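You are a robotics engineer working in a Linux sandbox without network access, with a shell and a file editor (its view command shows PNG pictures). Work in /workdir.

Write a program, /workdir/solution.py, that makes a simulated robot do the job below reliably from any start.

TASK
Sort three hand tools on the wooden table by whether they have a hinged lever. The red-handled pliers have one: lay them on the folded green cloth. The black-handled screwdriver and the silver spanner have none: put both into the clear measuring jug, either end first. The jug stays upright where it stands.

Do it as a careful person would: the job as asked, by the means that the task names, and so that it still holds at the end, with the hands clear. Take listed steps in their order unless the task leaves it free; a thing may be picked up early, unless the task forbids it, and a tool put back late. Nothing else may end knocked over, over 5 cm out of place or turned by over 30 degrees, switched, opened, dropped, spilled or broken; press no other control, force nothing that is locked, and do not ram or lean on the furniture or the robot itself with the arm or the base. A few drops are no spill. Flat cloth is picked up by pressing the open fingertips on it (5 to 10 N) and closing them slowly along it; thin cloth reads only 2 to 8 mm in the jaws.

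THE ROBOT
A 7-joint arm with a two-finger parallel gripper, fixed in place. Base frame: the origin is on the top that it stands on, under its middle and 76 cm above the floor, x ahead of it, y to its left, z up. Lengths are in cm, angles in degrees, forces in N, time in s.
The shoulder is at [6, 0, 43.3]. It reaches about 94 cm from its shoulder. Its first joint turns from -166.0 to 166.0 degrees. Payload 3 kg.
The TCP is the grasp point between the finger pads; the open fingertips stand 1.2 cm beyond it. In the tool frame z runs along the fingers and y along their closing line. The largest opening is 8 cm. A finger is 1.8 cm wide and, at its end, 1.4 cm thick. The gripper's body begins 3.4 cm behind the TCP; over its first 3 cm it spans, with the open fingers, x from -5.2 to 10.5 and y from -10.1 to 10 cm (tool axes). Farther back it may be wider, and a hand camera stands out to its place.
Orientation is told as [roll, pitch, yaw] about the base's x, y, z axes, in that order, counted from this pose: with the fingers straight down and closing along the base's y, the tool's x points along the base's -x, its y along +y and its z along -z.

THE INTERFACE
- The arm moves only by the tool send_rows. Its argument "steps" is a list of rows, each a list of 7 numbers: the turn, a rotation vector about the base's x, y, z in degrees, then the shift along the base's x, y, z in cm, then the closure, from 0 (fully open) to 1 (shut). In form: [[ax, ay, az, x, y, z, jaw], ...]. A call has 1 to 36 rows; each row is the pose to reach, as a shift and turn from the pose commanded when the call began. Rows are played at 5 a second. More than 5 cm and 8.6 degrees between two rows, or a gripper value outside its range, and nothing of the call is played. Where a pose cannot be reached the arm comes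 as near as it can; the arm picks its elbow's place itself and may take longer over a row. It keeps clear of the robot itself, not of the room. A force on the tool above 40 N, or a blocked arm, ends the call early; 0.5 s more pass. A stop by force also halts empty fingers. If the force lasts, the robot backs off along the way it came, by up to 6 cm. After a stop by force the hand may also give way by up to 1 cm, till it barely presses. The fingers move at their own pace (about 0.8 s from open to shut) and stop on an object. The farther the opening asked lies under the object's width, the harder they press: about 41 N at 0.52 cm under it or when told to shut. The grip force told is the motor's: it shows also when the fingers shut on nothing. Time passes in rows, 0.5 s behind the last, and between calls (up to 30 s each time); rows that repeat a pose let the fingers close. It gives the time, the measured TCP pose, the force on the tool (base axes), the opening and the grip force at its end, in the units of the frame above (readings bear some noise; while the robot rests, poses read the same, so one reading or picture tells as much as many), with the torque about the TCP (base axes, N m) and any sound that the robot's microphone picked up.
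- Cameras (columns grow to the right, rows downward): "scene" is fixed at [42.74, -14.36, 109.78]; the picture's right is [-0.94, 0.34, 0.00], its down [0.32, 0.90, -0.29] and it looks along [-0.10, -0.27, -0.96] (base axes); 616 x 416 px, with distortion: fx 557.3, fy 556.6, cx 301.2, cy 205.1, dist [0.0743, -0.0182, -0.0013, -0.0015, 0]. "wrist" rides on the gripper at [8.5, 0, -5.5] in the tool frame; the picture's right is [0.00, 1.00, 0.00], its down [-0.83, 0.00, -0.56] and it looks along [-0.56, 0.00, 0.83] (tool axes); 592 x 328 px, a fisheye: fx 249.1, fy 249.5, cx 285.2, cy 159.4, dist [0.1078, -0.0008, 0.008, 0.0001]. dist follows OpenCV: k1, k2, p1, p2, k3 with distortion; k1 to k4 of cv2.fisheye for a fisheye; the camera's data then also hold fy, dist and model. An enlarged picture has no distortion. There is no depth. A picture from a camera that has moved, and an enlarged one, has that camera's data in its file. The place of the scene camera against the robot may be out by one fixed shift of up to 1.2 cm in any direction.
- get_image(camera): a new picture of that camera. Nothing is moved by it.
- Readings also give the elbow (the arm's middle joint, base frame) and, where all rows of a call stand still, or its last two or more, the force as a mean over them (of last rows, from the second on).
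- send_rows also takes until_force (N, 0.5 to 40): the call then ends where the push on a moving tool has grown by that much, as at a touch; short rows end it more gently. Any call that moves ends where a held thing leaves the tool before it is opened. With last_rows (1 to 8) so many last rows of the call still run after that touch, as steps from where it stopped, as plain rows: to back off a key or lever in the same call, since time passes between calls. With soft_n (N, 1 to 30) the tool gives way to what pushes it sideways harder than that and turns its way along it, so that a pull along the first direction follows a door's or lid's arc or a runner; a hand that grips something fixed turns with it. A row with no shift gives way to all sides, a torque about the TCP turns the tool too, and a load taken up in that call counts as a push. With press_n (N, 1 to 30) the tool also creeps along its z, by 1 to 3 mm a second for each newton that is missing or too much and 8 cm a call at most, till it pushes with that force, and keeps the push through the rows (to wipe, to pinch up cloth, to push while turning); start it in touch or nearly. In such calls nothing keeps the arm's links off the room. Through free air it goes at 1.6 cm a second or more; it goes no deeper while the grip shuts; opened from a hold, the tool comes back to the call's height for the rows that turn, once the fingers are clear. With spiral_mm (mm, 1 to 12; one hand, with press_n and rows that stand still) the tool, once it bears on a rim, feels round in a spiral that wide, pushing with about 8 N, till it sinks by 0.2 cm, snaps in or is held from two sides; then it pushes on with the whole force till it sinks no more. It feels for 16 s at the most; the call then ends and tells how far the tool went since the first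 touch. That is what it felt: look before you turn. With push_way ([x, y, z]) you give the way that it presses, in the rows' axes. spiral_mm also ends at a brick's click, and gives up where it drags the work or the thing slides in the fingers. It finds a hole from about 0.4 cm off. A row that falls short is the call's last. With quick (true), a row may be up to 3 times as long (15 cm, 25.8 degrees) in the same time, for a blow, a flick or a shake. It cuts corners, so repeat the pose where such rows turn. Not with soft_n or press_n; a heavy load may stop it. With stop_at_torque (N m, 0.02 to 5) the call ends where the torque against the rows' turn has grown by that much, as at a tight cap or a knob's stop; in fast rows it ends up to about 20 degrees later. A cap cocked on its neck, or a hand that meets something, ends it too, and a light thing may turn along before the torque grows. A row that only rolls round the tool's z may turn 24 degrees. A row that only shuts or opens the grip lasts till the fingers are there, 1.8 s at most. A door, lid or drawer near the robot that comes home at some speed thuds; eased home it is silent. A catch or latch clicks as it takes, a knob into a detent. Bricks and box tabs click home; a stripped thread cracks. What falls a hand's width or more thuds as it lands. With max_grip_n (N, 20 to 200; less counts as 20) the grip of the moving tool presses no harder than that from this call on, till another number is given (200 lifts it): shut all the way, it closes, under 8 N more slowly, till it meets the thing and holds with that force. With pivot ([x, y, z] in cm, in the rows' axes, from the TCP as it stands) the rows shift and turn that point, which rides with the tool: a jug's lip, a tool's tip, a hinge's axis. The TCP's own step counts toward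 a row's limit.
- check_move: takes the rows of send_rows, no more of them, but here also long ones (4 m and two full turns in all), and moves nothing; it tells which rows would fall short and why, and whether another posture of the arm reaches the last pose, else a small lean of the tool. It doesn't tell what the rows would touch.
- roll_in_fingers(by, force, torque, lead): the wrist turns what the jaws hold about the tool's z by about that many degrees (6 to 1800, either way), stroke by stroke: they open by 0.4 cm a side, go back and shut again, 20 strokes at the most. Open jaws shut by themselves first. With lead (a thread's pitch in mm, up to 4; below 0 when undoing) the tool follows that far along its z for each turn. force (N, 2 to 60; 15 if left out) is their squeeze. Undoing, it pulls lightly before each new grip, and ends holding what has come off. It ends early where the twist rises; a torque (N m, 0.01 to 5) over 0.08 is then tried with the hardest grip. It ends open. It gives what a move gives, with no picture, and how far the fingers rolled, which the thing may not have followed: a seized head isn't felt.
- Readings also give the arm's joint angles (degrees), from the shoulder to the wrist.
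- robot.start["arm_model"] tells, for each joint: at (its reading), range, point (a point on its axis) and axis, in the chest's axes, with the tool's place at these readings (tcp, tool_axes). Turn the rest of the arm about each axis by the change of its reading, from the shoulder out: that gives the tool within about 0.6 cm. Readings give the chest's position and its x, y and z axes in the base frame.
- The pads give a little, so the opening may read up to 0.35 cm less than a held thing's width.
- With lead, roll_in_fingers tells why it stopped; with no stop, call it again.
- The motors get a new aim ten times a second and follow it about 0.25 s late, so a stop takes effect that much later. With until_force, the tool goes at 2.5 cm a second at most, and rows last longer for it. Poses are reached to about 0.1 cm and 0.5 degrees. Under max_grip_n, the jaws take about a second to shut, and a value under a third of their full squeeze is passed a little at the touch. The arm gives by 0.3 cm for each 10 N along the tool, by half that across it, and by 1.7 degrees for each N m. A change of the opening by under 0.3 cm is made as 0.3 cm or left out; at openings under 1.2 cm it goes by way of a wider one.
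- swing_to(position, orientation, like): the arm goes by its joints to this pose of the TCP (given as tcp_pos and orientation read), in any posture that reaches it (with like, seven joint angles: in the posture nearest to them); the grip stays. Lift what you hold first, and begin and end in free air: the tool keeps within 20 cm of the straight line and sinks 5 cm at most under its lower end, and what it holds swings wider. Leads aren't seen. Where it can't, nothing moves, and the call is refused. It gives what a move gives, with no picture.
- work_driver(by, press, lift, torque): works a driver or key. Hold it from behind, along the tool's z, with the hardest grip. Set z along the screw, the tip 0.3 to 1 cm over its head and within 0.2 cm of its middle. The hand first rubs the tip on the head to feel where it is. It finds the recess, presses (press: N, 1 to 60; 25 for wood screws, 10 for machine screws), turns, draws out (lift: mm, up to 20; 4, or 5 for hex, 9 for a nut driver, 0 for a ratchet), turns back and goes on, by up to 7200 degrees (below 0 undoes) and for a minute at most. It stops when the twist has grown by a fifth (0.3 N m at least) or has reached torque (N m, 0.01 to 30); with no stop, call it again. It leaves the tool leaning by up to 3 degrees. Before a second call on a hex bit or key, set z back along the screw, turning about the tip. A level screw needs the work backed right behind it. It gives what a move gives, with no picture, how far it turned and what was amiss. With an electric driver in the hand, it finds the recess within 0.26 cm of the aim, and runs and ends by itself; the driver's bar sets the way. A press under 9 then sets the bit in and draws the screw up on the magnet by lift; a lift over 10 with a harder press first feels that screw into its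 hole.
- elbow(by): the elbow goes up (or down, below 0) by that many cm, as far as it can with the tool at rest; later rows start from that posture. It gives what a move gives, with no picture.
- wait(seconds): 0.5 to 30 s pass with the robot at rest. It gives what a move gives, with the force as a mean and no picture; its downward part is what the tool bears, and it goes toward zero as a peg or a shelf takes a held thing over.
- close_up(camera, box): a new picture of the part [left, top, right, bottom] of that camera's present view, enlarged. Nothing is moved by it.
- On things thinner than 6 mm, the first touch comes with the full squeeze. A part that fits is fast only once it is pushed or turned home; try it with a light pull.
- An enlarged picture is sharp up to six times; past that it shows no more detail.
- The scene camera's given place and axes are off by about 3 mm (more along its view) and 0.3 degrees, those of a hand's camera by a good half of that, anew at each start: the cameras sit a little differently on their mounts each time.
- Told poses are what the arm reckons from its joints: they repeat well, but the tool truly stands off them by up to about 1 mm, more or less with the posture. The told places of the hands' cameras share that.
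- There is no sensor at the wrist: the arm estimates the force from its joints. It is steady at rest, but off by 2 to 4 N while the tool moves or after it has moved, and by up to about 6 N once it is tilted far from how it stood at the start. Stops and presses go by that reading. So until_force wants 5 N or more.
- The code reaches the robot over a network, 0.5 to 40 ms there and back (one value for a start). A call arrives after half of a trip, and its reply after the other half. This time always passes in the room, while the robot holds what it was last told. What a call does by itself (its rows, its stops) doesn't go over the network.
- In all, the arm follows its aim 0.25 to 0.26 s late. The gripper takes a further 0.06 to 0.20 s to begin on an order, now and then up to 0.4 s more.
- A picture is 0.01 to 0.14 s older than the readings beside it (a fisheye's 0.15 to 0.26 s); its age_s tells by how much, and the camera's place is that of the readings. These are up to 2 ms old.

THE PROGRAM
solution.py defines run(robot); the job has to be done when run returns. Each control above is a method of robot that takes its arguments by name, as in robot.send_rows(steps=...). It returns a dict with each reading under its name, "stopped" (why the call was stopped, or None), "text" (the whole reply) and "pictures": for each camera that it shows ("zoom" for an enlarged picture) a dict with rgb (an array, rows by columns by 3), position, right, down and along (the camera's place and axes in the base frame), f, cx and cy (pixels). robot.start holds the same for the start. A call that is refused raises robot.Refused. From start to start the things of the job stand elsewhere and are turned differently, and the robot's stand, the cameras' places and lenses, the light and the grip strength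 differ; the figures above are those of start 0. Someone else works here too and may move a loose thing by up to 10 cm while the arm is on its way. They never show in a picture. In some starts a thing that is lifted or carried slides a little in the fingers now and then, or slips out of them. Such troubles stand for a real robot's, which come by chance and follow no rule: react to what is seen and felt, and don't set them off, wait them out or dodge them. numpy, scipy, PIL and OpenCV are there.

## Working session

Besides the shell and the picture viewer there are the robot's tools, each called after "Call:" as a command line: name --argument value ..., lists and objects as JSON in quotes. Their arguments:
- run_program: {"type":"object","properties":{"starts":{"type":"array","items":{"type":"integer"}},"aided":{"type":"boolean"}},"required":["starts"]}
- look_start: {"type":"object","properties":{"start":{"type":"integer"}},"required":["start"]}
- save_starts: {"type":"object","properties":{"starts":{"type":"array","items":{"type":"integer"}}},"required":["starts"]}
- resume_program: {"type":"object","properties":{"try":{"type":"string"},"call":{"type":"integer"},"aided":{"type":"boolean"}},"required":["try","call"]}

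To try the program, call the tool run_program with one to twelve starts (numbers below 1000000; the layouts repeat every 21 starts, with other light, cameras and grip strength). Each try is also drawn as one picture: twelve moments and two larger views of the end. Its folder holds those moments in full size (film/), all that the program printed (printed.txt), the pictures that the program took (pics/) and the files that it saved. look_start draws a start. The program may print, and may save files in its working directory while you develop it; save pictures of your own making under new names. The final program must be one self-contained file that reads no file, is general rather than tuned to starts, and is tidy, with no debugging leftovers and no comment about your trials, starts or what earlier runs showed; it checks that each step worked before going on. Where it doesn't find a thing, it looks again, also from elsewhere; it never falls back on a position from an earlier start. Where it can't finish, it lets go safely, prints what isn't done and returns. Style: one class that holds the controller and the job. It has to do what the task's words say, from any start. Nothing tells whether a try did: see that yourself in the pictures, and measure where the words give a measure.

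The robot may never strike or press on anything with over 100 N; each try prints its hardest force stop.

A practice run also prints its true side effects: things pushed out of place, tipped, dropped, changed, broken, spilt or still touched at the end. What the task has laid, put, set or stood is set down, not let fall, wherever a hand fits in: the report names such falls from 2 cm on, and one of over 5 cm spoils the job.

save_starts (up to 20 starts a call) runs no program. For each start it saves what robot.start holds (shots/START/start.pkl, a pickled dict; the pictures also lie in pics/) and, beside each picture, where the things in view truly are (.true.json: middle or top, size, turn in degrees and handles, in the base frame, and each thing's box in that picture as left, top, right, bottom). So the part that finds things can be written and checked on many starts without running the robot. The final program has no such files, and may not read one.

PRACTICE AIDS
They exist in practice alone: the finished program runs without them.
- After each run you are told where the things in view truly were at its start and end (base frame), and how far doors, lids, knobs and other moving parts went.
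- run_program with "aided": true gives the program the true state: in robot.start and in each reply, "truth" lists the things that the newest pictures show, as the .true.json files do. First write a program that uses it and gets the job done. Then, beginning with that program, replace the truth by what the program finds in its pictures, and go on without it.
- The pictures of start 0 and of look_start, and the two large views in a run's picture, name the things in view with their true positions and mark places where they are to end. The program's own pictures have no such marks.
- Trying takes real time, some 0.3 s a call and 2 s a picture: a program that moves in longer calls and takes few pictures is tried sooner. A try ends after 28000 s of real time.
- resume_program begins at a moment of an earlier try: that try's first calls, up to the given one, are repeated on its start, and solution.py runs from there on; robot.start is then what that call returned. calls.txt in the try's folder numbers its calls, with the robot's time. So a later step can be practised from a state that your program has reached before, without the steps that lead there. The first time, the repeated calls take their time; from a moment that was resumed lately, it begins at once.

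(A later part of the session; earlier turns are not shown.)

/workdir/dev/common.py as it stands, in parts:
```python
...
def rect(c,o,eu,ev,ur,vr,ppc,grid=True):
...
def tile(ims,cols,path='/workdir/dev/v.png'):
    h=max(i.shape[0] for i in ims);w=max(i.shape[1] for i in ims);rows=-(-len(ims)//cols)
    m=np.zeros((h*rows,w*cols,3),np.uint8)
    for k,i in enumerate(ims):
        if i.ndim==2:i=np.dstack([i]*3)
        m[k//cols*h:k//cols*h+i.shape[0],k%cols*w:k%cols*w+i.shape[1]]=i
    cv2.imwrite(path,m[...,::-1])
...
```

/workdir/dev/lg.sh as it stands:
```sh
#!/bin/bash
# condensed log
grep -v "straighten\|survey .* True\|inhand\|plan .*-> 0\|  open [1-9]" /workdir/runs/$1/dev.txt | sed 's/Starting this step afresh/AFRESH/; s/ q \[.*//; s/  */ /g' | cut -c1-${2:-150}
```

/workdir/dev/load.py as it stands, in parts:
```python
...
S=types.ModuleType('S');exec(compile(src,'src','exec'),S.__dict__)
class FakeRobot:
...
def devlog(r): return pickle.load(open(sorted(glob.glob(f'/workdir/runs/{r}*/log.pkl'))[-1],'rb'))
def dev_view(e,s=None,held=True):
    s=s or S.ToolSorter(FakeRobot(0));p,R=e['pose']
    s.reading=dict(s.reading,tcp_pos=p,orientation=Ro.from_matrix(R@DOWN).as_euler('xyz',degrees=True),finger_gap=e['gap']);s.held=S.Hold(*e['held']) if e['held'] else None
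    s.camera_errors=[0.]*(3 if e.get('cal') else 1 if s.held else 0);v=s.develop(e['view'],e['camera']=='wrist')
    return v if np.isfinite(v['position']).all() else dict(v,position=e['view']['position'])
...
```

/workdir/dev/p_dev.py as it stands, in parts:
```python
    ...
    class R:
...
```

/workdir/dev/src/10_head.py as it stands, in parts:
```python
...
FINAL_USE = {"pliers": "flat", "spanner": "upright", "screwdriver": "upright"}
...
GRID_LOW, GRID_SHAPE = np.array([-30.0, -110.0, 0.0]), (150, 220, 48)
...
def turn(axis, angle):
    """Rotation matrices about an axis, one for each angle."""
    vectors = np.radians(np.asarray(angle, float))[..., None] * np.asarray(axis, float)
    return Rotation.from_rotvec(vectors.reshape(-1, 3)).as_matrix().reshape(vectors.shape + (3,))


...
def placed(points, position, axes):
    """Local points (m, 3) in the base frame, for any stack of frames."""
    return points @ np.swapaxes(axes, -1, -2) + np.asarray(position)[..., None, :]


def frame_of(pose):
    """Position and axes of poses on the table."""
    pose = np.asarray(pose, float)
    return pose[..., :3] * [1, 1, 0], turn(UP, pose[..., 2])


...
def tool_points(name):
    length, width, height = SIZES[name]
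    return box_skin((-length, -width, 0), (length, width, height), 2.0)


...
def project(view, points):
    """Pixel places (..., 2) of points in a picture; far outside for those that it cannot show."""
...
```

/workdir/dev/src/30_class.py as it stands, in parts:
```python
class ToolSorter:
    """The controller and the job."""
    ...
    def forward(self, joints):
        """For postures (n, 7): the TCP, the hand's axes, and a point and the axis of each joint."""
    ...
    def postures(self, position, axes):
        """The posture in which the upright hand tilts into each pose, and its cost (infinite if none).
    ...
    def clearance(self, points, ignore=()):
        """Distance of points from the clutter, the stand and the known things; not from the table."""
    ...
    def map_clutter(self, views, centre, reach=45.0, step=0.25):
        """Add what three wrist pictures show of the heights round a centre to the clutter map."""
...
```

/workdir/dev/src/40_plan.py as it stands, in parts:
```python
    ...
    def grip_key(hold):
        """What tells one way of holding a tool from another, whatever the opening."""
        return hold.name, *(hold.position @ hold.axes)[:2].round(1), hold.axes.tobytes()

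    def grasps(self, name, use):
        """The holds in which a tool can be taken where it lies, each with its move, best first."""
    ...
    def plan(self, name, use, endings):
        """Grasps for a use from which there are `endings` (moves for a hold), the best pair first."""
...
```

Call:
run_program --starts '[41,16,23,3,7,14]' --aided true

```text
start 41: the program ran to its end; ended at 652 s after 490 calls; force stops 0; side effects: none; picture: runs/023_start41/film.png
truly, at the start (base frame, cm): pliers middle [86.1, -24.7, 0.8], turned -93.0 degrees; folded cleaning cloth middle [67.1, -52.1, 1.0], turned -178.0 degrees; cross-head screwdriver middle [44.0, -27.3, 1.4], turned 12.0 degrees; measuring jug middle [71.4, 24.3, 7.3], turned 13.0 degrees; spanner middle [65.1, 3.1, 0.4], turned -87.0 degrees; filter basket lid middle [19.8, -31.6, 16.5], turned to 10.8 degrees (shut 0.0, open 120.0); filter basket catch middle [19.1, -22.8, 16.1], turned to 0.0 degrees (shut 90.0, open 0.0); filter basket middle [20.0, -31.3, 7.9], turned 90.0 degrees; front right wheel middle [24.8, -46.6, 7.5], turned to -0.0 degrees (shut 0.0, open 360.0); dead leaf middle [26.7, -27.2, 1.1], turned 75.0 degrees; zip bag of bearings middle [44.9, -39.1, 0.4]; bagged ball bearing middle [48.4, -38.4, 0.5], turned 129.0 degrees; bagged ball bearing middle [46.0, -40.1, 0.5], turned 90.0 degrees; dead leaf middle [26.5, -34.0, 1.1], turned 110.0 degrees; bagged ball bearing middle [48.4, -41.0, 0.5], turned 110.0 degrees; dead leaf middle [23.3, -27.2, 1.1], turned 102.0 degrees
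truly, at the end (base frame, cm): pliers middle [86.9, -24.8, 0.8], turned -101.0 degrees; folded cleaning cloth middle [67.1, -52.1, 1.0], turned -178.0 degrees; cross-head screwdriver middle [69.0, 22.8, 9.5], turned 118.0 degrees; measuring jug middle [71.4, 25.7, 7.3], turned 5.0 degrees; spanner middle [70.5, 24.0, 8.2], turned 119.0 degrees
truly, parts that move: filter basket lid turns from 0 (shut) to 120 (open) degrees: 10.8 at the start, 10.8 to 10.8 on the way, 10.8 at the end; filter basket catch turns from 90 (shut) to 0 (open) degrees: 0 at the start, 0 to 0 on the way, 0 at the end; front right wheel turns from 0 (shut) to 360 (open) degrees: -0 at the start, -0 to -0 on the way, -0 at the end; track link turns from 0 (shut) to 50 (open) degrees: -0 at the start, -0 to -0 on the way, -0 at the end; track link turns from 0 (shut) to 50 (open) degrees: -0 at the start, -0 to -0 on the way, -0 at the end; track link turns from 0 (shut) to 50 (open) degrees: -0 at the start, -0 to -0 on the way, -0 at the end; track link turns from 0 (shut) to 50 (open) degrees: -0 at the start, -0 to -0 on the way, -0 at the end; track link turns from 0 (shut) to 50 (open) degrees: 0 at the start, 0 to 0 on the way, 0 at the end
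162 Starting this step afresh: the fingers did not get the spanner.
205 Starting this step afresh: the spanner slipped out of the fingers.
301 Starting this step afresh: the fingers did not get the spanner.
337 Starting this step afresh: the spanner slipped out of the fingers.
563 Starting this step afresh: the fingers did not get the pliers.
603 Starting this step afresh: the fingers did not get the pliers.
652 Not done: the pliers could not be brought to the cloth.
  652 end ['screwdriver', 'spanner'] real 578

start 16: the program ran to its end; ended at 375 s after 263 calls; force stops 1, the hardest at 40 N; side effects: none; picture: runs/023_start16/film.png
truly, at the start (base frame, cm): pliers middle [74.2, -20.4, 0.8], turned 87.0 degrees; folded cleaning cloth middle [79.2, -43.7, 1.0], turned 32.0 degrees; cross-head screwdriver middle [61.8, -18.5, 1.4], turned -103.0 degrees; measuring jug middle [82.9, 27.9, 7.3], turned -142.0 degrees; spanner middle [91.8, -8.6, 0.4], turned -169.0 degrees; filter basket catch middle [29.1, -22.8, 16.1], turned to 0.0 degrees (shut 90.0, open 0.0); filter basket lid middle [29.8, -31.5, 16.5], turned to 10.8 degrees (shut 0.0, open 120.0); filter basket middle [30.0, -31.3, 7.9], turned 90.0 degrees; dead leaf middle [36.7, -27.2, 1.1], turned 75.0 degrees; dead leaf middle [33.3, -27.2, 1.1], turned 102.0 degrees; dead leaf middle [36.5, -34.0, 1.1], turned 110.0 degrees; dead leaf middle [33.0, -33.7, 1.1], turned 80.0 degrees; front right wheel middle [34.8, -46.6, 7.5], turned to -0.0 degrees (shut 0.0, open 360.0); spare wheel middle [51.5, 1.5, 0.9], turned 90.0 degrees; dead leaf middle [24.5, -28.4, 1.1], turned 40.0 degrees; zip bag of bearings middle [54.9, -39.0, 0.4]
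truly, at the end (base frame, cm): pliers middle [77.7, -41.6, 2.8], turned -1.0 degrees; folded cleaning cloth middle [79.2, -43.7, 1.0], turned 32.0 degrees; cross-head screwdriver middle [84.9, 29.2, 8.5], turned 133.0 degrees; measuring jug middle [83.0, 28.0, 7.3], turned -143.0 degrees; spanner middle [83.9, 26.4, 8.4], turned 131.0 degrees; nail brush middle [64.0, 30.0, 1.7], turned 170.0 degrees; sponge middle [64.0, 39.5, 1.6]; pan-head screw middle [64.9, 18.5, 0.9], turned 76.0 degrees; pan-head screw middle [61.4, 18.7, 0.9], turned 110.0 degrees; torch middle [51.5, 36.5, 2.2], turned 94.0 degrees; grease tub middle [62.0, 50.0, 1.7], turned 90.0 degrees; red parts tray middle [63.0, 15.5, 1.1], turned 90.0 degrees; pan-head screw middle [65.5, 12.5, 0.9], turned 98.0 degrees; small o-ring middle [50.5, 26.2, 0.2], turned 90.0 degrees; pan-head screw middle [60.9, 12.7, 0.9], turned 80.0 degrees
truly, parts that move: filter basket catch turns from 90 (shut) to 0 (open) degrees: 0 at the start, 0 to 0 on the way, 0 at the end; filter basket lid turns from 0 (shut) to 120 (open) degrees: 10.8 at the start, 10.8 to 10.8 on the way, 10.8 at the end; front right wheel turns from 0 (shut) to 360 (open) degrees: -0 at the start, -0 to -0 on the way, -0 at the end; track link turns from 0 (shut) to 50 (open) degrees: -0 at the start, -0 to -0 on the way, -0 at the end; track link turns from 0 (shut) to 50 (open) degrees: -0 at the start, -0 to -0 on the way, -0 at the end; track link turns from 0 (shut) to 50 (open) degrees: 0 at the start, 0 to 0 on the way, 0 at the end; track link turns from 0 (shut) to 50 (open) degrees: -0 at the start, -0 to -0 on the way, -0 at the end; track link turns from 0 (shut) to 50 (open) degrees: 0 at the start, 0 to 0 on the way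, 0 at the end
  375 end ['pliers', 'screwdriver', 'spanner'] real 343

start 23: the program ran to its end; ended at 294 s after 223 calls; force stops 0; side effects: none; picture: runs/023_start23/film.png
truly, at the start (base frame, cm): pliers middle [55.5, 19.9, 0.8], turned -69.0 degrees; folded cleaning cloth middle [31.4, -0.7, 1.0], turned -122.0 degrees; cross-head screwdriver middle [66.7, 51.7, 1.4], turned 84.0 degrees; measuring jug middle [79.8, 2.8, 7.3], turned 175.0 degrees; spanner middle [56.2, -4.1, 0.4], turned -8.0 degrees; filter basket lid middle [48.4, 55.2, 16.5], turned to 10.8 degrees (shut 0.0, open 120.0); track link middle [32.7, 29.9, 1.4], turned to 0.0 degrees (shut 0.0, open 50.0); bagged ball bearing middle [39.0, 26.6, 0.5], turned 20.0 degrees; bagged ball bearing middle [41.6, 26.6, 0.5], turned 39.0 degrees; bagged ball bearing middle [39.9, 29.0, 0.5], turned 0.0 degrees; track link middle [31.0, 24.2, 1.4], turned to 0.0 degrees (shut 0.0, open 50.0); zip bag of bearings middle [40.9, 30.1, 0.4]; track link middle [32.5, 33.2, 1.4], turned to 0.0 degrees (shut 0.0, open 50.0); front right wheel middle [33.4, 50.2, 7.5], turned to -0.0 degrees (shut 0.0, open 360.0); track link middle [29.4, 27.9, 1.4], turned to 0.0 degrees (shut 0.0, open 50.0); filter basket catch middle [57.2, 55.9, 16.1], turned to 0.0 degrees (shut 90.0, open 0.0)
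truly, at the end (base frame, cm): pliers middle [31.6, 0.0, 2.8], turned -165.0 degrees; folded cleaning cloth middle [31.4, -0.7, 1.0], turned -122.0 degrees; cross-head screwdriver middle [66.7, 51.7, 1.4], turned 84.0 degrees; measuring jug middle [79.8, 2.8, 7.3], turned 175.0 degrees; spanner middle [82.0, 5.4, 8.6], turned -100.0 degrees; filter basket lid middle [48.4, 55.2, 16.5], turned to 10.8 degrees (shut 0.0, open 120.0); filter basket catch middle [57.2, 55.9, 16.1], turned to 0.0 degrees (shut 90.0, open 0.0); filter basket middle [48.7, 55.0, 7.9], turned 0.0 degrees; front right wheel middle [33.4, 50.2, 7.5], turned to -0.0 degrees (shut 0.0, open 360.0); dead leaf middle [52.8, 51.7, 1.1], turned 12.0 degrees; dead leaf middle [52.8, 48.3, 1.1], turned -15.0 degrees; dead leaf middle [46.3, 52.0, 1.1], turned -10.0 degrees; dead leaf middle [46.0, 48.5, 1.1], turned 20.0 degrees; rear right wheel middle [33.4, 62.8, 7.5], turned to -0.0 degrees (shut 0.0, open 360.0); dead leaf middle [51.6, 60.5, 1.1], turned -50.0 degrees; front right guide roller middle [33.3, 45.8, 2.8], turned to -0.0 degrees (shut 0.0, open 360.0)
truly, parts that move: filter basket lid turns from 0 (shut) to 120 (open) degrees: 10.8 at the start, 10.8 to 10.8 on the way, 10.8 at the end; track link turns from 0 (shut) to 50 (open) degrees: 0 at the start, 0 to 0 on the way, 0 at the end; track link turns from 0 (shut) to 50 (open) degrees: 0 at the start, 0 to 0 on the way, 0 at the end; track link turns from 0 (shut) to 50 (open) degrees: 0 at the start, 0 to 0 on the way, 0 at the end; front right wheel turns from 0 (shut) to 360 (open) degrees: -0 at the start, -0 to -0 on the way, -0 at the end; track link turns from 0 (shut) to 50 (open) degrees: 0 at the start, 0 to 0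 on the way, 0 at the end; filter basket catch turns from 90 (shut) to 0 (open) degrees: 0 at the start, 0 to 0 on the way, 0 at the end; track link turns from 0 (shut) to 50 (open) degrees: -0 at the start, -0 to -0 on the way, -0 at the end
294 Not done: the screwdriver could not be brought to the jug.
  294 end ['pliers', 'spanner'] real 279

start 3: the program ran to its end; ended at 394 s after 314 calls; force stops 0; side effects: none; picture: runs/023_start3/film.png
truly, at the start (base frame, cm): pliers middle [44.5, -44.8, 0.8], turned -139.0 degrees; folded cleaning cloth middle [32.4, -33.6, 1.0], turned -32.0 degrees; cross-head screwdriver middle [69.1, -27.1, 1.4], turned 56.0 degrees; measuring jug middle [57.6, -61.8, 7.3], turned -99.0 degrees; spanner middle [54.8, -45.4, 0.4], turned -132.0 degrees
truly, at the end (base frame, cm): pliers middle [33.5, -33.9, 2.8], turned 99.0 degrees; folded cleaning cloth middle [32.4, -33.6, 1.0], turned -32.0 degrees; cross-head screwdriver middle [57.8, -60.6, 8.5], turned 81.0 degrees; measuring jug middle [57.6, -61.8, 7.3], turned -99.0 degrees; spanner middle [59.1, -62.8, 8.6], turned 114.0 degrees; ball bearing middle [72.1, -43.2, 0.8], turned -45.0 degrees; yellow parts tray middle [75.7, -44.5, 1.1], turned -45.0 degrees; ball bearing middle [77.2, -48.1, 0.8], turned -45.0 degrees; ball bearing middle [77.4, -43.4, 0.8], turned -45.0 degrees
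truly, parts that move: filter basket catch turns from 90 (shut) to 0 (open) degrees: 0 at the start, 0 to 0 on the way, 0 at the end; filter basket lid turns from 0 (shut) to 120 (open) degrees: 10.8 at the start, 10.8 to 10.8 on the way, 10.8 at the end; front right wheel turns from 0 (shut) to 360 (open) degrees: -0 at the start, -0 to -0 on the way, -0 at the end; front right guide roller turns from 0 (shut) to 360 (open) degrees: -0 at the start, -0 to -0 on the way, -0 at the end; track link turns from 0 (shut) to 50 (open) degrees: 0 at the start, 0 to 0 on the way, 0 at the end; track link turns from 0 (shut) to 50 (open) degrees: 0 at the start, 0 to 0 on the way, 0 at the end; track link turns from 0 (shut) to 50 (open) degrees: 0 at the start, 0 to 0 on the way, -0 at the end; track link turns from 0 (shut) to 50 (open) degrees: -0 at the start, -0 to -0 on the way, -0 at the end
266 Starting this step afresh: the arm did not reach the screwdriver.
269 Starting this step afresh: the arm did not reach the screwdriver.
272 Starting this step afresh: the arm did not reach the screwdriver.
276 Starting this step afresh: the arm did not reach the screwdriver.
  394 end ['pliers', 'screwdriver', 'spanner'] real 385

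start 7: the program ran to its end; ended at 331 s after 235 calls; force stops 0; side effects: none; picture: runs/023_start7/film.png
truly, at the start (base frame, cm): pliers middle [42.4, 53.6, 0.8], turned 140.0 degrees; folded cleaning cloth middle [25.5, 33.6, 1.0], turned -125.0 degrees; cross-head screwdriver middle [20.2, 71.3, 1.4], turned -19.0 degrees; measuring jug middle [68.8, 62.4, 7.3], turned -104.0 degrees; spanner middle [42.3, 43.7, 0.4], turned 130.0 degrees
truly, at the end (base frame, cm): pliers middle [26.7, 33.4, 2.8], turned 56.0 degrees; folded cleaning cloth middle [25.5, 33.6, 1.0], turned -125.0 degrees; cross-head screwdriver middle [68.7, 64.0, 8.6], turned 41.0 degrees; measuring jug middle [68.8, 62.4, 7.3], turned -104.0 degrees; spanner middle [69.7, 61.0, 8.6], turned 105.0 degrees; ball bearing middle [39.7, 68.5, 0.8], turned 45.0 degrees; ball bearing middle [44.6, 73.7, 0.8], turned 45.0 degrees; yellow parts tray middle [41.0, 72.1, 1.1], turned 45.0 degrees; ball bearing middle [39.9, 73.8, 0.8], turned 45.0 degrees; pan-head screw middle [51.6, 79.2, 0.9], turned 53.0 degrees
truly, parts that move: track link turns from 0 (shut) to 50 (open) degrees: -0 at the start, -0 to -0 on the way, -0 at the end; track link turns from 0 (shut) to 50 (open) degrees: -0 at the start, -0 to -0 on the way, -0 at the end; track link turns from 0 (shut) to 50 (open) degrees: 0 at the start, 0 to 0 on the way, 0 at the end; track link turns from 0 (shut) to 50 (open) degrees: -0 at the start, -0 to -0 on the way, -0 at the end; track link turns from 0 (shut) to 50 (open) degrees: 0 at the start, 0 to 0 on the way, 0 at the end; filter basket lid turns from 0 (shut) to 120 (open) degrees: 10.8 at the start, 10.8 to 10.8 on the way, 10.8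 at the end; filter basket catch turns from 90 (shut) to 0 (open) degrees: 0 at the start, 0 to 0 on the way, 0 at the end; front right wheel turns from 0 (shut) to 360 (open) degrees: -0 at the start, -0 to -0 on the way, -0 at the end
  331 end ['pliers', 'screwdriver', 'spanner'] real 306

start 14: the program ran to its end; ended at 295 s after 237 calls; force stops 0; side effects: none; picture: runs/023_start14/film.png
truly, at the start (base frame, cm): pliers middle [43.3, 35.1, 0.8], turned -48.0 degrees; folded cleaning cloth middle [24.5, 20.4, 1.0], turned 123.0 degrees; cross-head screwdriver middle [24.8, 65.0, 1.4], turned 148.0 degrees; measuring jug middle [52.4, 56.9, 7.3], turned -72.0 degrees; spanner middle [43.1, 47.4, 0.4], turned 135.0 degrees
truly, at the end (base frame, cm): pliers middle [25.1, 19.9, 2.8], turned -133.0 degrees; folded cleaning cloth middle [24.5, 20.4, 1.0], turned 123.0 degrees; cross-head screwdriver middle [54.3, 57.9, 9.5], turned 168.0 degrees; measuring jug middle [52.3, 56.9, 7.3], turned -73.0 degrees; spanner middle [43.1, 47.4, 0.4], turned 135.0 degrees; ball bearing middle [39.7, 68.5, 0.8], turned 45.0 degrees
truly, parts that move: track link turns from 0 (shut) to 50 (open) degrees: -0 at the start, -0 to -0 on the way, -0 at the end; track link turns from 0 (shut) to 50 (open) degrees: -0 at the start, -0 to -0 on the way, -0 at the end; track link turns from 0 (shut) to 50 (open) degrees: -0 at the start, -0 to -0 on the way, -0 at the end; track link turns from 0 (shut) to 50 (open) degrees: -0 at the start, -0 to -0 on the way, -0 at the end; track link turns from 0 (shut) to 50 (open) degrees: 0 at the start, 0 to 0 on the way, 0 at the end; track link turns from 0 (shut) to 50 (open) degrees: 0 at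 the start, 0 to 0 on the way, 0 at the end; track link turns from 0 (shut) to 50 (open) degrees: 0 at the start, 0 to 0 on the way, 0 at the end; track link turns from 0 (shut) to 50 (open) degrees: 0 at the start, 0 to 0 on the way, 0 at the end
165 Starting this step afresh: no way was found to set the screwdriver down.
295 Not done: the spanner could not be brought to the jug.
  295 end ['pliers', 'screwdriver'] real 283
```

```bash
cd /workdir; dev/lg.sh 023_start41 | sed -n '12,$p' | grep -v "spot"; echo; dev/lg.sh 023_start23 | tail -9;  echo; dev/lg.sh 023_start3 230| grep -A1 -B1 "GLIDE" | uniq | head -8; echo; dev/lg.sh 023_start14 230 | sed -n '8,$p' | grep -v spot | uniq -w 30; grep "FOLLOW" runs/023_start16/dev.txt | cut -c1-220
```

```text
 142 plan spanner upright -> (4, 0.1)
 152 confirm spanner #22 True 0.84 0.82 [-0. -0.18 -1.32]
 156 FOLLOW short stopped in row 8: the arm was blocked (forearm on something [74.6 1.8 2.6] goal [73.9 1.7 1.5] F [-0.2, 1.6, 0.2] ['<genexpr>', 'adv
 162 PRINT AFRESH: the fingers did not get the spanner.
 176 plan spanner upright -> (4, 0.3)
 186 confirm spanner #27 True 0.84 0.73 [ 0.04 -0.18 -1.34]
 193 open 0.0 gap 1.84 [73.9 1.6 1.5] tilt 31
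 205 open 0.0 gap 0.0 [69.8 17.6 30.3] tilt 0
 205 release spanner [ 72.5 12.5 -61.4] z 30.3
 205 PRINT AFRESH: the spanner slipped out of the fingers.
 213 TRUTH moved jug [71.6, 24.5, 7.3] 14.0 -> [71.2, 25.7, 7.3] 5.0
 213 in_place spanner -> False
 227 plan spanner flat -> (6, 0.1)
 239 confirm spanner #33 True 0.65 0.58 [ 0.08 -0.03 0.05]
 246 open 0.0 gap 1.31 [69.7 9.2 1.2] tilt 0
 260 lower -> 0.0
 260 release spanner [ 70. -5. -120.] z 1.2
 280 plan spanner upright -> (4, 0.1)
 290 confirm spanner #38 True 0.84 0.83 [ 0.04 -0.06 0.57]
 295 FOLLOW short [74.3 1.8 2.2] goal [73.9 1.8 1.5] F [-1.8, 0.8, -0.2] ['<genexpr>', 'advance', 'take']
 301 FOLLOW short [73.8 1.8 11.6] goal [74.3 1.8 12.3] F [0.2, 0.6, -1.2] ['advance', 'take', 'shift']
 301 PRINT AFRESH: the fingers did not get the spanner.
 301 TRUTH moved spanner [70.1, -4.8, 0.4] -121.0 -> [71.1, -10.5, 0.4] -121.0
 301 SCAN moved spanner #39 [ 70. -5. 240.] [ 71. -12. 239. 0.]
 316 plan spanner upright -> (4, 0.3)
 326 confirm spanner #43 True 0.85 0.76 [-0. -0.05 0.51]
 334 open 0.0 gap 1.84 [74.9 -3.9 1.5] tilt 31
 337 open 0.0 gap 0.0 [74.9 -4. 6.5] tilt 31
 337 release spanner [ 71.1 -10.5 -120.3] z 6.5
 337 PRINT AFRESH: the spanner slipped out of the fingers.
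 352 plan spanner upright -> (4, 0.1)
 361 confirm spanner #48 True 0.87 0.82 [ 0.01 -0.05 0.52]
 368 open 0.0 gap 1.84 [74.9 -3.9 1.5] tilt 37
 381 confirm jug #49 True 0.64 0.59 [ 0.1 -0.22 0. ]
 393 lower -> 0.0
 393 release spanner [ 69.9 25.7 107.3] z 16.6
 414 leaning spanner #52 0.24 mid [70.7 24.3 8.1] true [70.5, 24.0, 8.2]
 414 in_place spanner -> True
 414 plan screwdriver flat -> (4, 1.0)
 424 confirm screwdriver #56 True 0.7 0.3 [-0. 0.14 -0.17]
 431 open 0.0 gap 3.1 [ 40.1 -28. 1.6] tilt 35
 449 lower -> 0.0
 449 release screwdriver [ 60. -25. -90.] z 1.6
 471 plan screwdriver upright -> (12, 0.5)
 483 confirm screwdriver #61 True 0.86 0.86 [-0.04 -0.16 -0.05]
 490 open 0.0 gap 3.08 [ 60. -17.4 1.6] tilt 37
 502 check_hold -> [0.68 0. 0. 0. ]
 502 confirm jug #62 True 0.61 0.45 [ 0.1 -0.31 0. ]
 515 lower -> 0.0
 515 release screwdriver [ 67.5 25.2 126.5] z 17.3
 536 leaning spanner #65 0.19 mid [71. 23.2 8.6] true [70.5, 24.0, 8.2]
 536 leaning screwdriver #65 0.79 mid [70.2 22.6 9.9] true [69.0, 22.8, 9.5]
 536 in_place screwdriver -> True
 536 plan pliers slide -> (10, 2.3)
 548 confirm pliers #69 True 0.9 0.6 [ 0.09 -0.15 -0.27]
 556 FOLLOW short stopped in row 4: the force on the tool changed by as much a [ 85.1 -17.7 2.2] goal [ 85.1 -17.7 1.7] F [-1.1, -0.3, 0.6] ['advance'
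 558 open 0.0 gap 0.0 [ 85.1 -17.7 2.3] tilt 16
 563 PRINT AFRESH: the fingers did not get the pliers.
 578 plan pliers slide -> (4, 3.7)
 582 GLIDE failed [ -22. 22. 14. 95. -6. 64. -110.] to [ 71. -11. 39.] ['<genexpr>', 'advance', 'take', 'reach'] would fall short: row 27, 28, 29, 30 
 582 GLIDE failed [ -22. 22. 14. 95. -6. 64. -110.] to [ 71. -11. 39.] ['<genexpr>', 'advance', 'take', 'reach'] would fall short: row 27, 28, 29, 30 
 588 confirm pliers #74 True 0.9 0.6 [ 0.13 -0.22 -0.72]
 596 FOLLOW short stopped in row 3: the force on the tool changed by as much a [ 85.9 -17.7 2.1] goal [ 85.9 -17.7 1.7] F [-0.2, -1.1, 0.3] ['advance'
 598 open 0.0 gap 0.0 [ 85.9 -17.7 2.1] tilt 16
 603 PRINT AFRESH: the fingers did not get the pliers.
 603 TRUTH moved pliers [86.4, -24.7, 0.8] -97.0 -> [86.9, -24.8, 0.8] -101.0
 652 PRINT Not done: the pliers could not be brought to the cloth.
 652 end ['screwdriver', 'spanner']

 241 release spanner [ 81.5 3.4 -88.1] z 16.7
 254 spot jug #32 True 0.8 [-0.24 -0.12 0. ]
 260 leaning spanner #32 0.2 mid [81.9 6.1 9. ] true [82.0, 5.4, 8.6]
 260 in_place spanner -> True
 269 spot jug #37 True 0.8 [-0.23 -0.04 0. ]
 274 survey jug -> (True, np.int64(176), 175.0)
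 284 spot screwdriver #40 True 0.88 [ 0.35 -0.15 0.07]
 294 PRINT Not done: the screwdriver could not be brought to the jug.
 294 end ['pliers', 'spanner']

 262 plan screwdriver upright -> (12, 1.2)
 266 GLIDE failed [ -53. 22. 22. 95. -9. 64. -107.] to [ 60. -38. 39.] ['<genexpr>', 'advance', 'take', 'reach'] would fall short: row 26, 27, 28, 29, 30 (row 26: joint 7 at its end (1 is at the shoulder); short by 0.0 cm a
 266 PRINT AFRESH: the arm did not reach the screwdriver.
 266 plan screwdriver upright -> (4, 1.3)
 269 GLIDE failed [ -53. 22. 22. 95. -9. 64. -107.] to [ 60. -38. 39.] ['<genexpr>', 'advance', 'take', 'reach'] would fall short: row 26, 27, 28, 29, 30 (row 26: joint 7 at its end (1 is at the shoulder); short by 0.0 cm a
 269 PRINT AFRESH: the arm did not reach the screwdriver.
 269 plan screwdriver upright -> (10, 3.2)
 272 GLIDE failed [ -54. 23. 22. 95. -9. 65. -107.] to [ 60. -38. 39.] ['<genexpr>', 'advance', 'take', 'reach'] would fall short: row 26, 27, 28, 29, 30 (row 26: joint 7 at its end (1 is at the shoulder); short by 0.0 cm a

 87 plan pliers flat -> (10, 1.4)
 98 confirm pliers #17 True 0.93 0.94 [ 0.25 0.13 -0.35]
 105 open 0.0 gap 4.76 [44.6 35.1 1.5] tilt 18
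 120 check_hold -> [0.52 0. 0. 0. ]
 120 confirm cloth #18 True 0.73 0.48 [-0.11 -0.24 -1.01]
 127 lower -> 0.0
 127 release pliers [ 25.6 19.2 -133. ] z 3.6
 141 in_place pliers -> True
 141 plan screwdriver upright -> (2, 1.6)
 153 confirm screwdriver #23 True 0.94 0.95 [-0.21 0.08 -0.15]
 160 open 0.0 gap 3.06 [30.5 61.3 1.6] tilt 31
 165 GLIDE failed [ 86. 38. -16. 110. 18. 35. 82.] to [27. 58. 16.] ['deliver', 'face_jug', 'carry', 'reach'] would fall short: row 29, 30 (row 29: joint 7 at its end (1 is at the shoulder); short by 0.1 cm and 110.0 deg
 165 PRINT AFRESH: no way was found to set the screwdriver down.
 180 FOLLOW short stopped in row 11: the force on the tool changed by as much [25. 56.7 1.9] goal [25. 56.6 1.6] F [0.9, 0.5, 1.1] ['lay_on_table', 'lower']
 181 lower -> 0.48
 181 release screwdriver [ 25. 50. -90.] z 2.1
 200 plan screwdriver upright -> (6, 0.0)
 208 confirm screwdriver #28 True 0.84 0.86 [0.02 0.17 0.11]
 215 open 0.0 gap 3.06 [25.1 56.5 1.6] tilt 37
 230 check_hold -> [0.65 0. 0. 0. ]
 230 confirm jug #29 True 0.75 0.63 [0.2 0.31 0. ]
 242 lower -> 0.0
 242 release screwdriver [51.3 59. 91.5] z 16.4
 262 leaning screwdriver #32 0.9 mid [55.3 57.8 10.1] true [54.3, 57.9, 9.5]
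 262 in_place screwdriver -> True
 276 survey jug -> (True, np.int64(288), -73.0)
 295 PRINT Not done: the spanner could not be brought to the jug.
 295 end ['pliers', 'screwdriver']
```

```bash
cd /workdir/dev; cat >> load.py <<'EOF'
def replay(r,upto=None):
    L=devlog(r)[:upto];s=S.ToolSorter(FakeRobot(int(r.split('start')[1])))
    for i,e in enumerate(L):
        if i>=2 and all('stereo_pictures' in x['stack'] and 'survey' in x['stack'] for x in L[i-1:i+1]):
            s.things=dict(e['things']);s.handle_yaw=e['handle'];vs=[dev_view(x,s) for x in L[i-2:i+1]]
            v=vs[0];c=v['position']+48*(S.turn([0,-1,0],0)@np.zeros(3));p,R=L[i-2]['pose'];c=v['position']+48*R@(S.turn([0,-1,0],26.)@S.UP)
            n=min(s.things,key=lambda n:np.linalg.norm(s.things[n][:2]-c[:2]));s.map_clutter(vs,s.things[n])
    e=L[-1];s.things=dict(e['things']);s.handle_yaw=e['handle'];s.position,s.axes=e['pose'];s.reading['joint angles']=e['q'];s.held=None
    return s,L
def hmap(s,c,reach=30,K=9):
    occ=s.seen_blocked&~s.seen_free;h=(occ*np.arange(1,49)).max(2);i,j=(np.round(c[:2])-S.GRID_LOW[:2]).astype(int)
    h=np.pad(h,reach)[i:i+2*reach,j:j+2*reach].T[::-1];im=cv2.applyColorMap(np.uint8(np.clip(h*12,0,255)),cv2.COLORMAP_JET)[...,::-1].copy();im[h==0]=255
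    im=cv2.resize(im,None,fx=K,fy=K,interpolation=cv2.INTER_NEAREST)
    px=lambda p:(int((p[0]-round(c[0])+reach+.5)*K),int((round(c[1])-p[1]+reach-.5)*K))
    for n,q in s.things.items():
        if n=='jug': cv2.circle(im,px(q),int(5.95*K),(0,0,0),1)
        else:
            for p in S.placed(S.tool_points(n),*S.frame_of(q)): cv2.circle(im,px(p),1,(0,0,0),-1)
    return im,px
EOF
cat > t_arm.py <<'EOF'
from load import *
ims=[]
for r,i in(('021_start20',30),('021_start15',24),('021_start11',35),('019_start0',45)):
    e=devlog(r)[i];s=S.ToolSorter(FakeRobot(int(r.split('start')[1])));tcp,hand,pv,di=[x[0] for x in s.forward(e['q'][None])];v=e['view'];im=v['rgb'].copy()
    el,wr=pv[3],pv[4];f=di[4]
    print(np.round([wr-pv[5],f,di[5]],2),np.linalg.norm(wr-el))
    for c,rad in[(wr+7.5*di[5],5.5),(wr+8.5*di[5]-9*f,4.5),(wr+6.5*di[5]-17*f,5),(wr,5.5),(wr-24*f,6.5),(wr-31*f,6.5),(el+5*di[3],6.5),(el-5*di[3],6.5),(tcp-27*hand[:,2],5),(tcp-21*hand[:,2],5),(tcp-15*hand[:,2],5)]:
        p=S.project(v,c);cv2.circle(im,(int(p[0]),int(p[1])),int(rad*v['f']/((c-v['position'])@v['along'])),(255,0,255),1)
    ims.append(im)
tile(ims,2)
EOF
python3 t_arm.py; grep -A1 "forearm" ../runs/023_start41/dev.txt | cut -c1-200
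```

```text
[[ 0.    0.    0.  ]
 [ 0.85  0.38 -0.35]
 [-0.05  0.74  0.67]] 39.27849029685332
[[ 0.    0.   -0.  ]
 [ 0.61  0.52 -0.6 ]
 [-0.54  0.83  0.16]] 39.27318805495679
[[ 0.    0.    0.  ]
 [ 0.87  0.2  -0.44]
 [ 0.32  0.45  0.83]] 39.27216571568214
[[ 0.    0.    0.  ]
 [ 0.34 -0.78 -0.53]
 [ 0.12  0.6  -0.79]] 39.276170892794525
  156   FOLLOW short stopped in row 8: the arm was blocked (forearm on something  [74.6  1.8  2.6] goal [73.9  1.7  1.5] F [-0.2, 1.6, 0.2] ['<genexpr>', 'advance', 'take']
  160   open 4.7  gap 4.61 [74.6  1.8  2.8] tilt 36 q [ 17.  81. -16.  49. -11.  76. -43.]
```

View /workdir/dev/v.png

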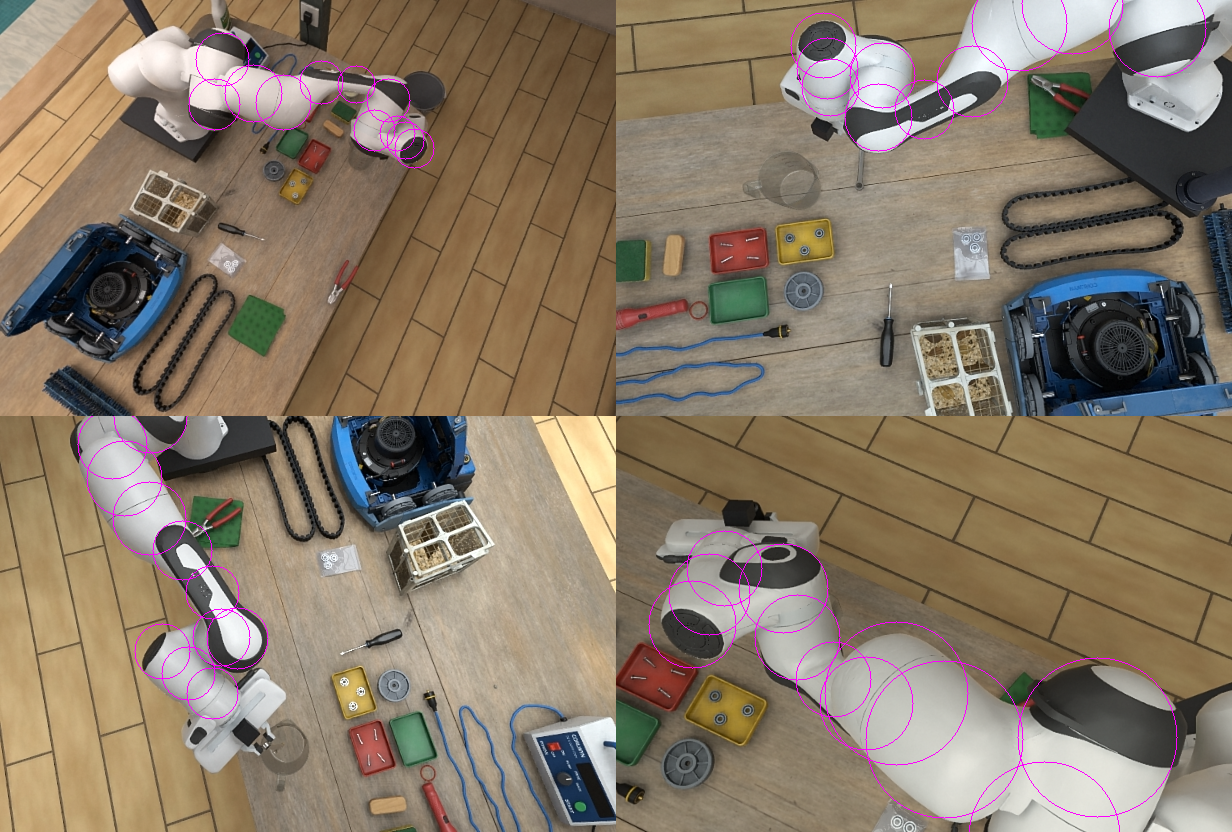

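```bash
cd /workdir/dev; cat > t_arm2.py <<'EOF'
from load import *
import re
np.set_printoptions(suppress=True,precision=1,linewidth=200)
def sph(s,q):
    tcp,hand,pv,di=[x[0] for x in s.forward(q[None])];el,wr=pv[3],pv[4];f=di[4]
    return np.array([wr+7.5*di[5],wr+8.5*di[5]-9*f,wr+6.5*di[5]-17*f,wr,wr-24*f,wr-31*f,el]),tcp,hand
s=S.ToolSorter(FakeRobot(20));s.things={'jug':np.array([70.05,24.,13])};s.handle_yaw=13
q=np.array([17.,81,-16,49,-11,76,-43]);c,tcp,hand=sph(s,q);print(c,s.clearance(c)-[5.5,4.5,5,5.5,6.5,6.5,9])
qq=s.postures(tcp[None],hand[None])[0][0];c,_,_=sph(s,qq);print(qq,s.clearance(c)-[5.5,4.5,5,5.5,6.5,6.5,9])
D=[]
for f in glob.glob('/workdir/runs/02[13]*/dev.txt'):
    for l in open(f):
        m=re.search(r'open .* q \[(.*)\]',l)
        if m:
            q=np.array(m.group(1).split(),float);c,tcp,hand=sph(s,q);qq=s.postures(tcp[None],hand[None])[0][0];d=sph(s,qq)[0]-c;D.append(np.r_[np.linalg.norm(d,axis=1),d[:,2]])
D=np.array(D);print(np.percentile(D,[50,80,95,100],axis=0))
EOF
python3 t_arm2.py
cat > t_map.py <<'EOF'
from load import *
import warnings;warnings.simplefilter('ignore')
np.set_printoptions(suppress=True,precision=1,linewidth=200)
ims=[]
for a in sys.argv[1:]:
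    r,n=a.split(':')[:2];s,L=replay(r,*map(int,a.split(':')[2:]));im,px=hmap(s,s.things[n],25,8);ims.append(im)
    e=[e for e in L if 'find' in e['stack'] and n in e['T'] and e['camera']=='wrist' and np.linalg.norm(e['view']['position'][:2]-s.things[n][:2])<22][-1]
    c=s.things[n];ims.append(rect(e['view'],[c[0],c[1],0],[1,0,0],[0,-1,0],(-25,25),(-25,25),8,False))
    for use,end in((S.FINAL_USE[n],s.final_moves),('flat',s.table_moves),('slide',s.slide_moves)):
        g=s.grasps(n,use);p=s.plan(n,use,end);print(r,n,use,len(g),len(p),p and (round(p[0][1].cost,1),S.ToolSorter.grip_key(p[0][0])[1:3],p[0][0].axes[2]))
tile(ims,4)
EOF
python3 t_map.py 023_start23:screwdriver 023_start14:spanner
```

```text
[[70.1 17.6 19.9]
 [62.7 18.2 25. ]
 [57.  16.3 30.7]
 [72.7 11.2 23. ]
 [53.7 10.6 37.7]
 [48.2 10.5 42. ]
 [37.7  7.3 40.4]] [-0.1  6.3 12.9  5.5 20.4 26.4 41. ]
[  9.6  80.1  -1.4  48.2 -26.5  78.2 -38.1] [ 0.6  7.3 14.1  6.2 21.7 27.7 41. ]
[[ 1.   1.6  2.1  0.8  2.5  3.   2.   0.1  0.2  0.2  0.   0.1  0.2  0.2]
 [ 2.2  3.3  4.1  1.7  4.6  5.7  4.5  0.6  0.8  1.   0.5  0.8  0.9  0.7]
 [ 3.2  4.8  5.9  2.4  7.5  9.1  7.3  1.5  1.7  1.9  1.3  2.4  2.8  1.8]
 [ 5.6  6.6  8.2  4.3 10.2 12.2 11.6  2.6  3.2  3.6  2.8  4.3  4.7  2.8]]
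023_start23 screwdriver upright 0 0 []
023_start23 screwdriver flat 0 0 []
023_start23 screwdriver slide 0 0 []
023_start14 spanner upright 0 0 []
023_start14 spanner flat 0 0 []
023_start14 spanner slide 0 0 []
```

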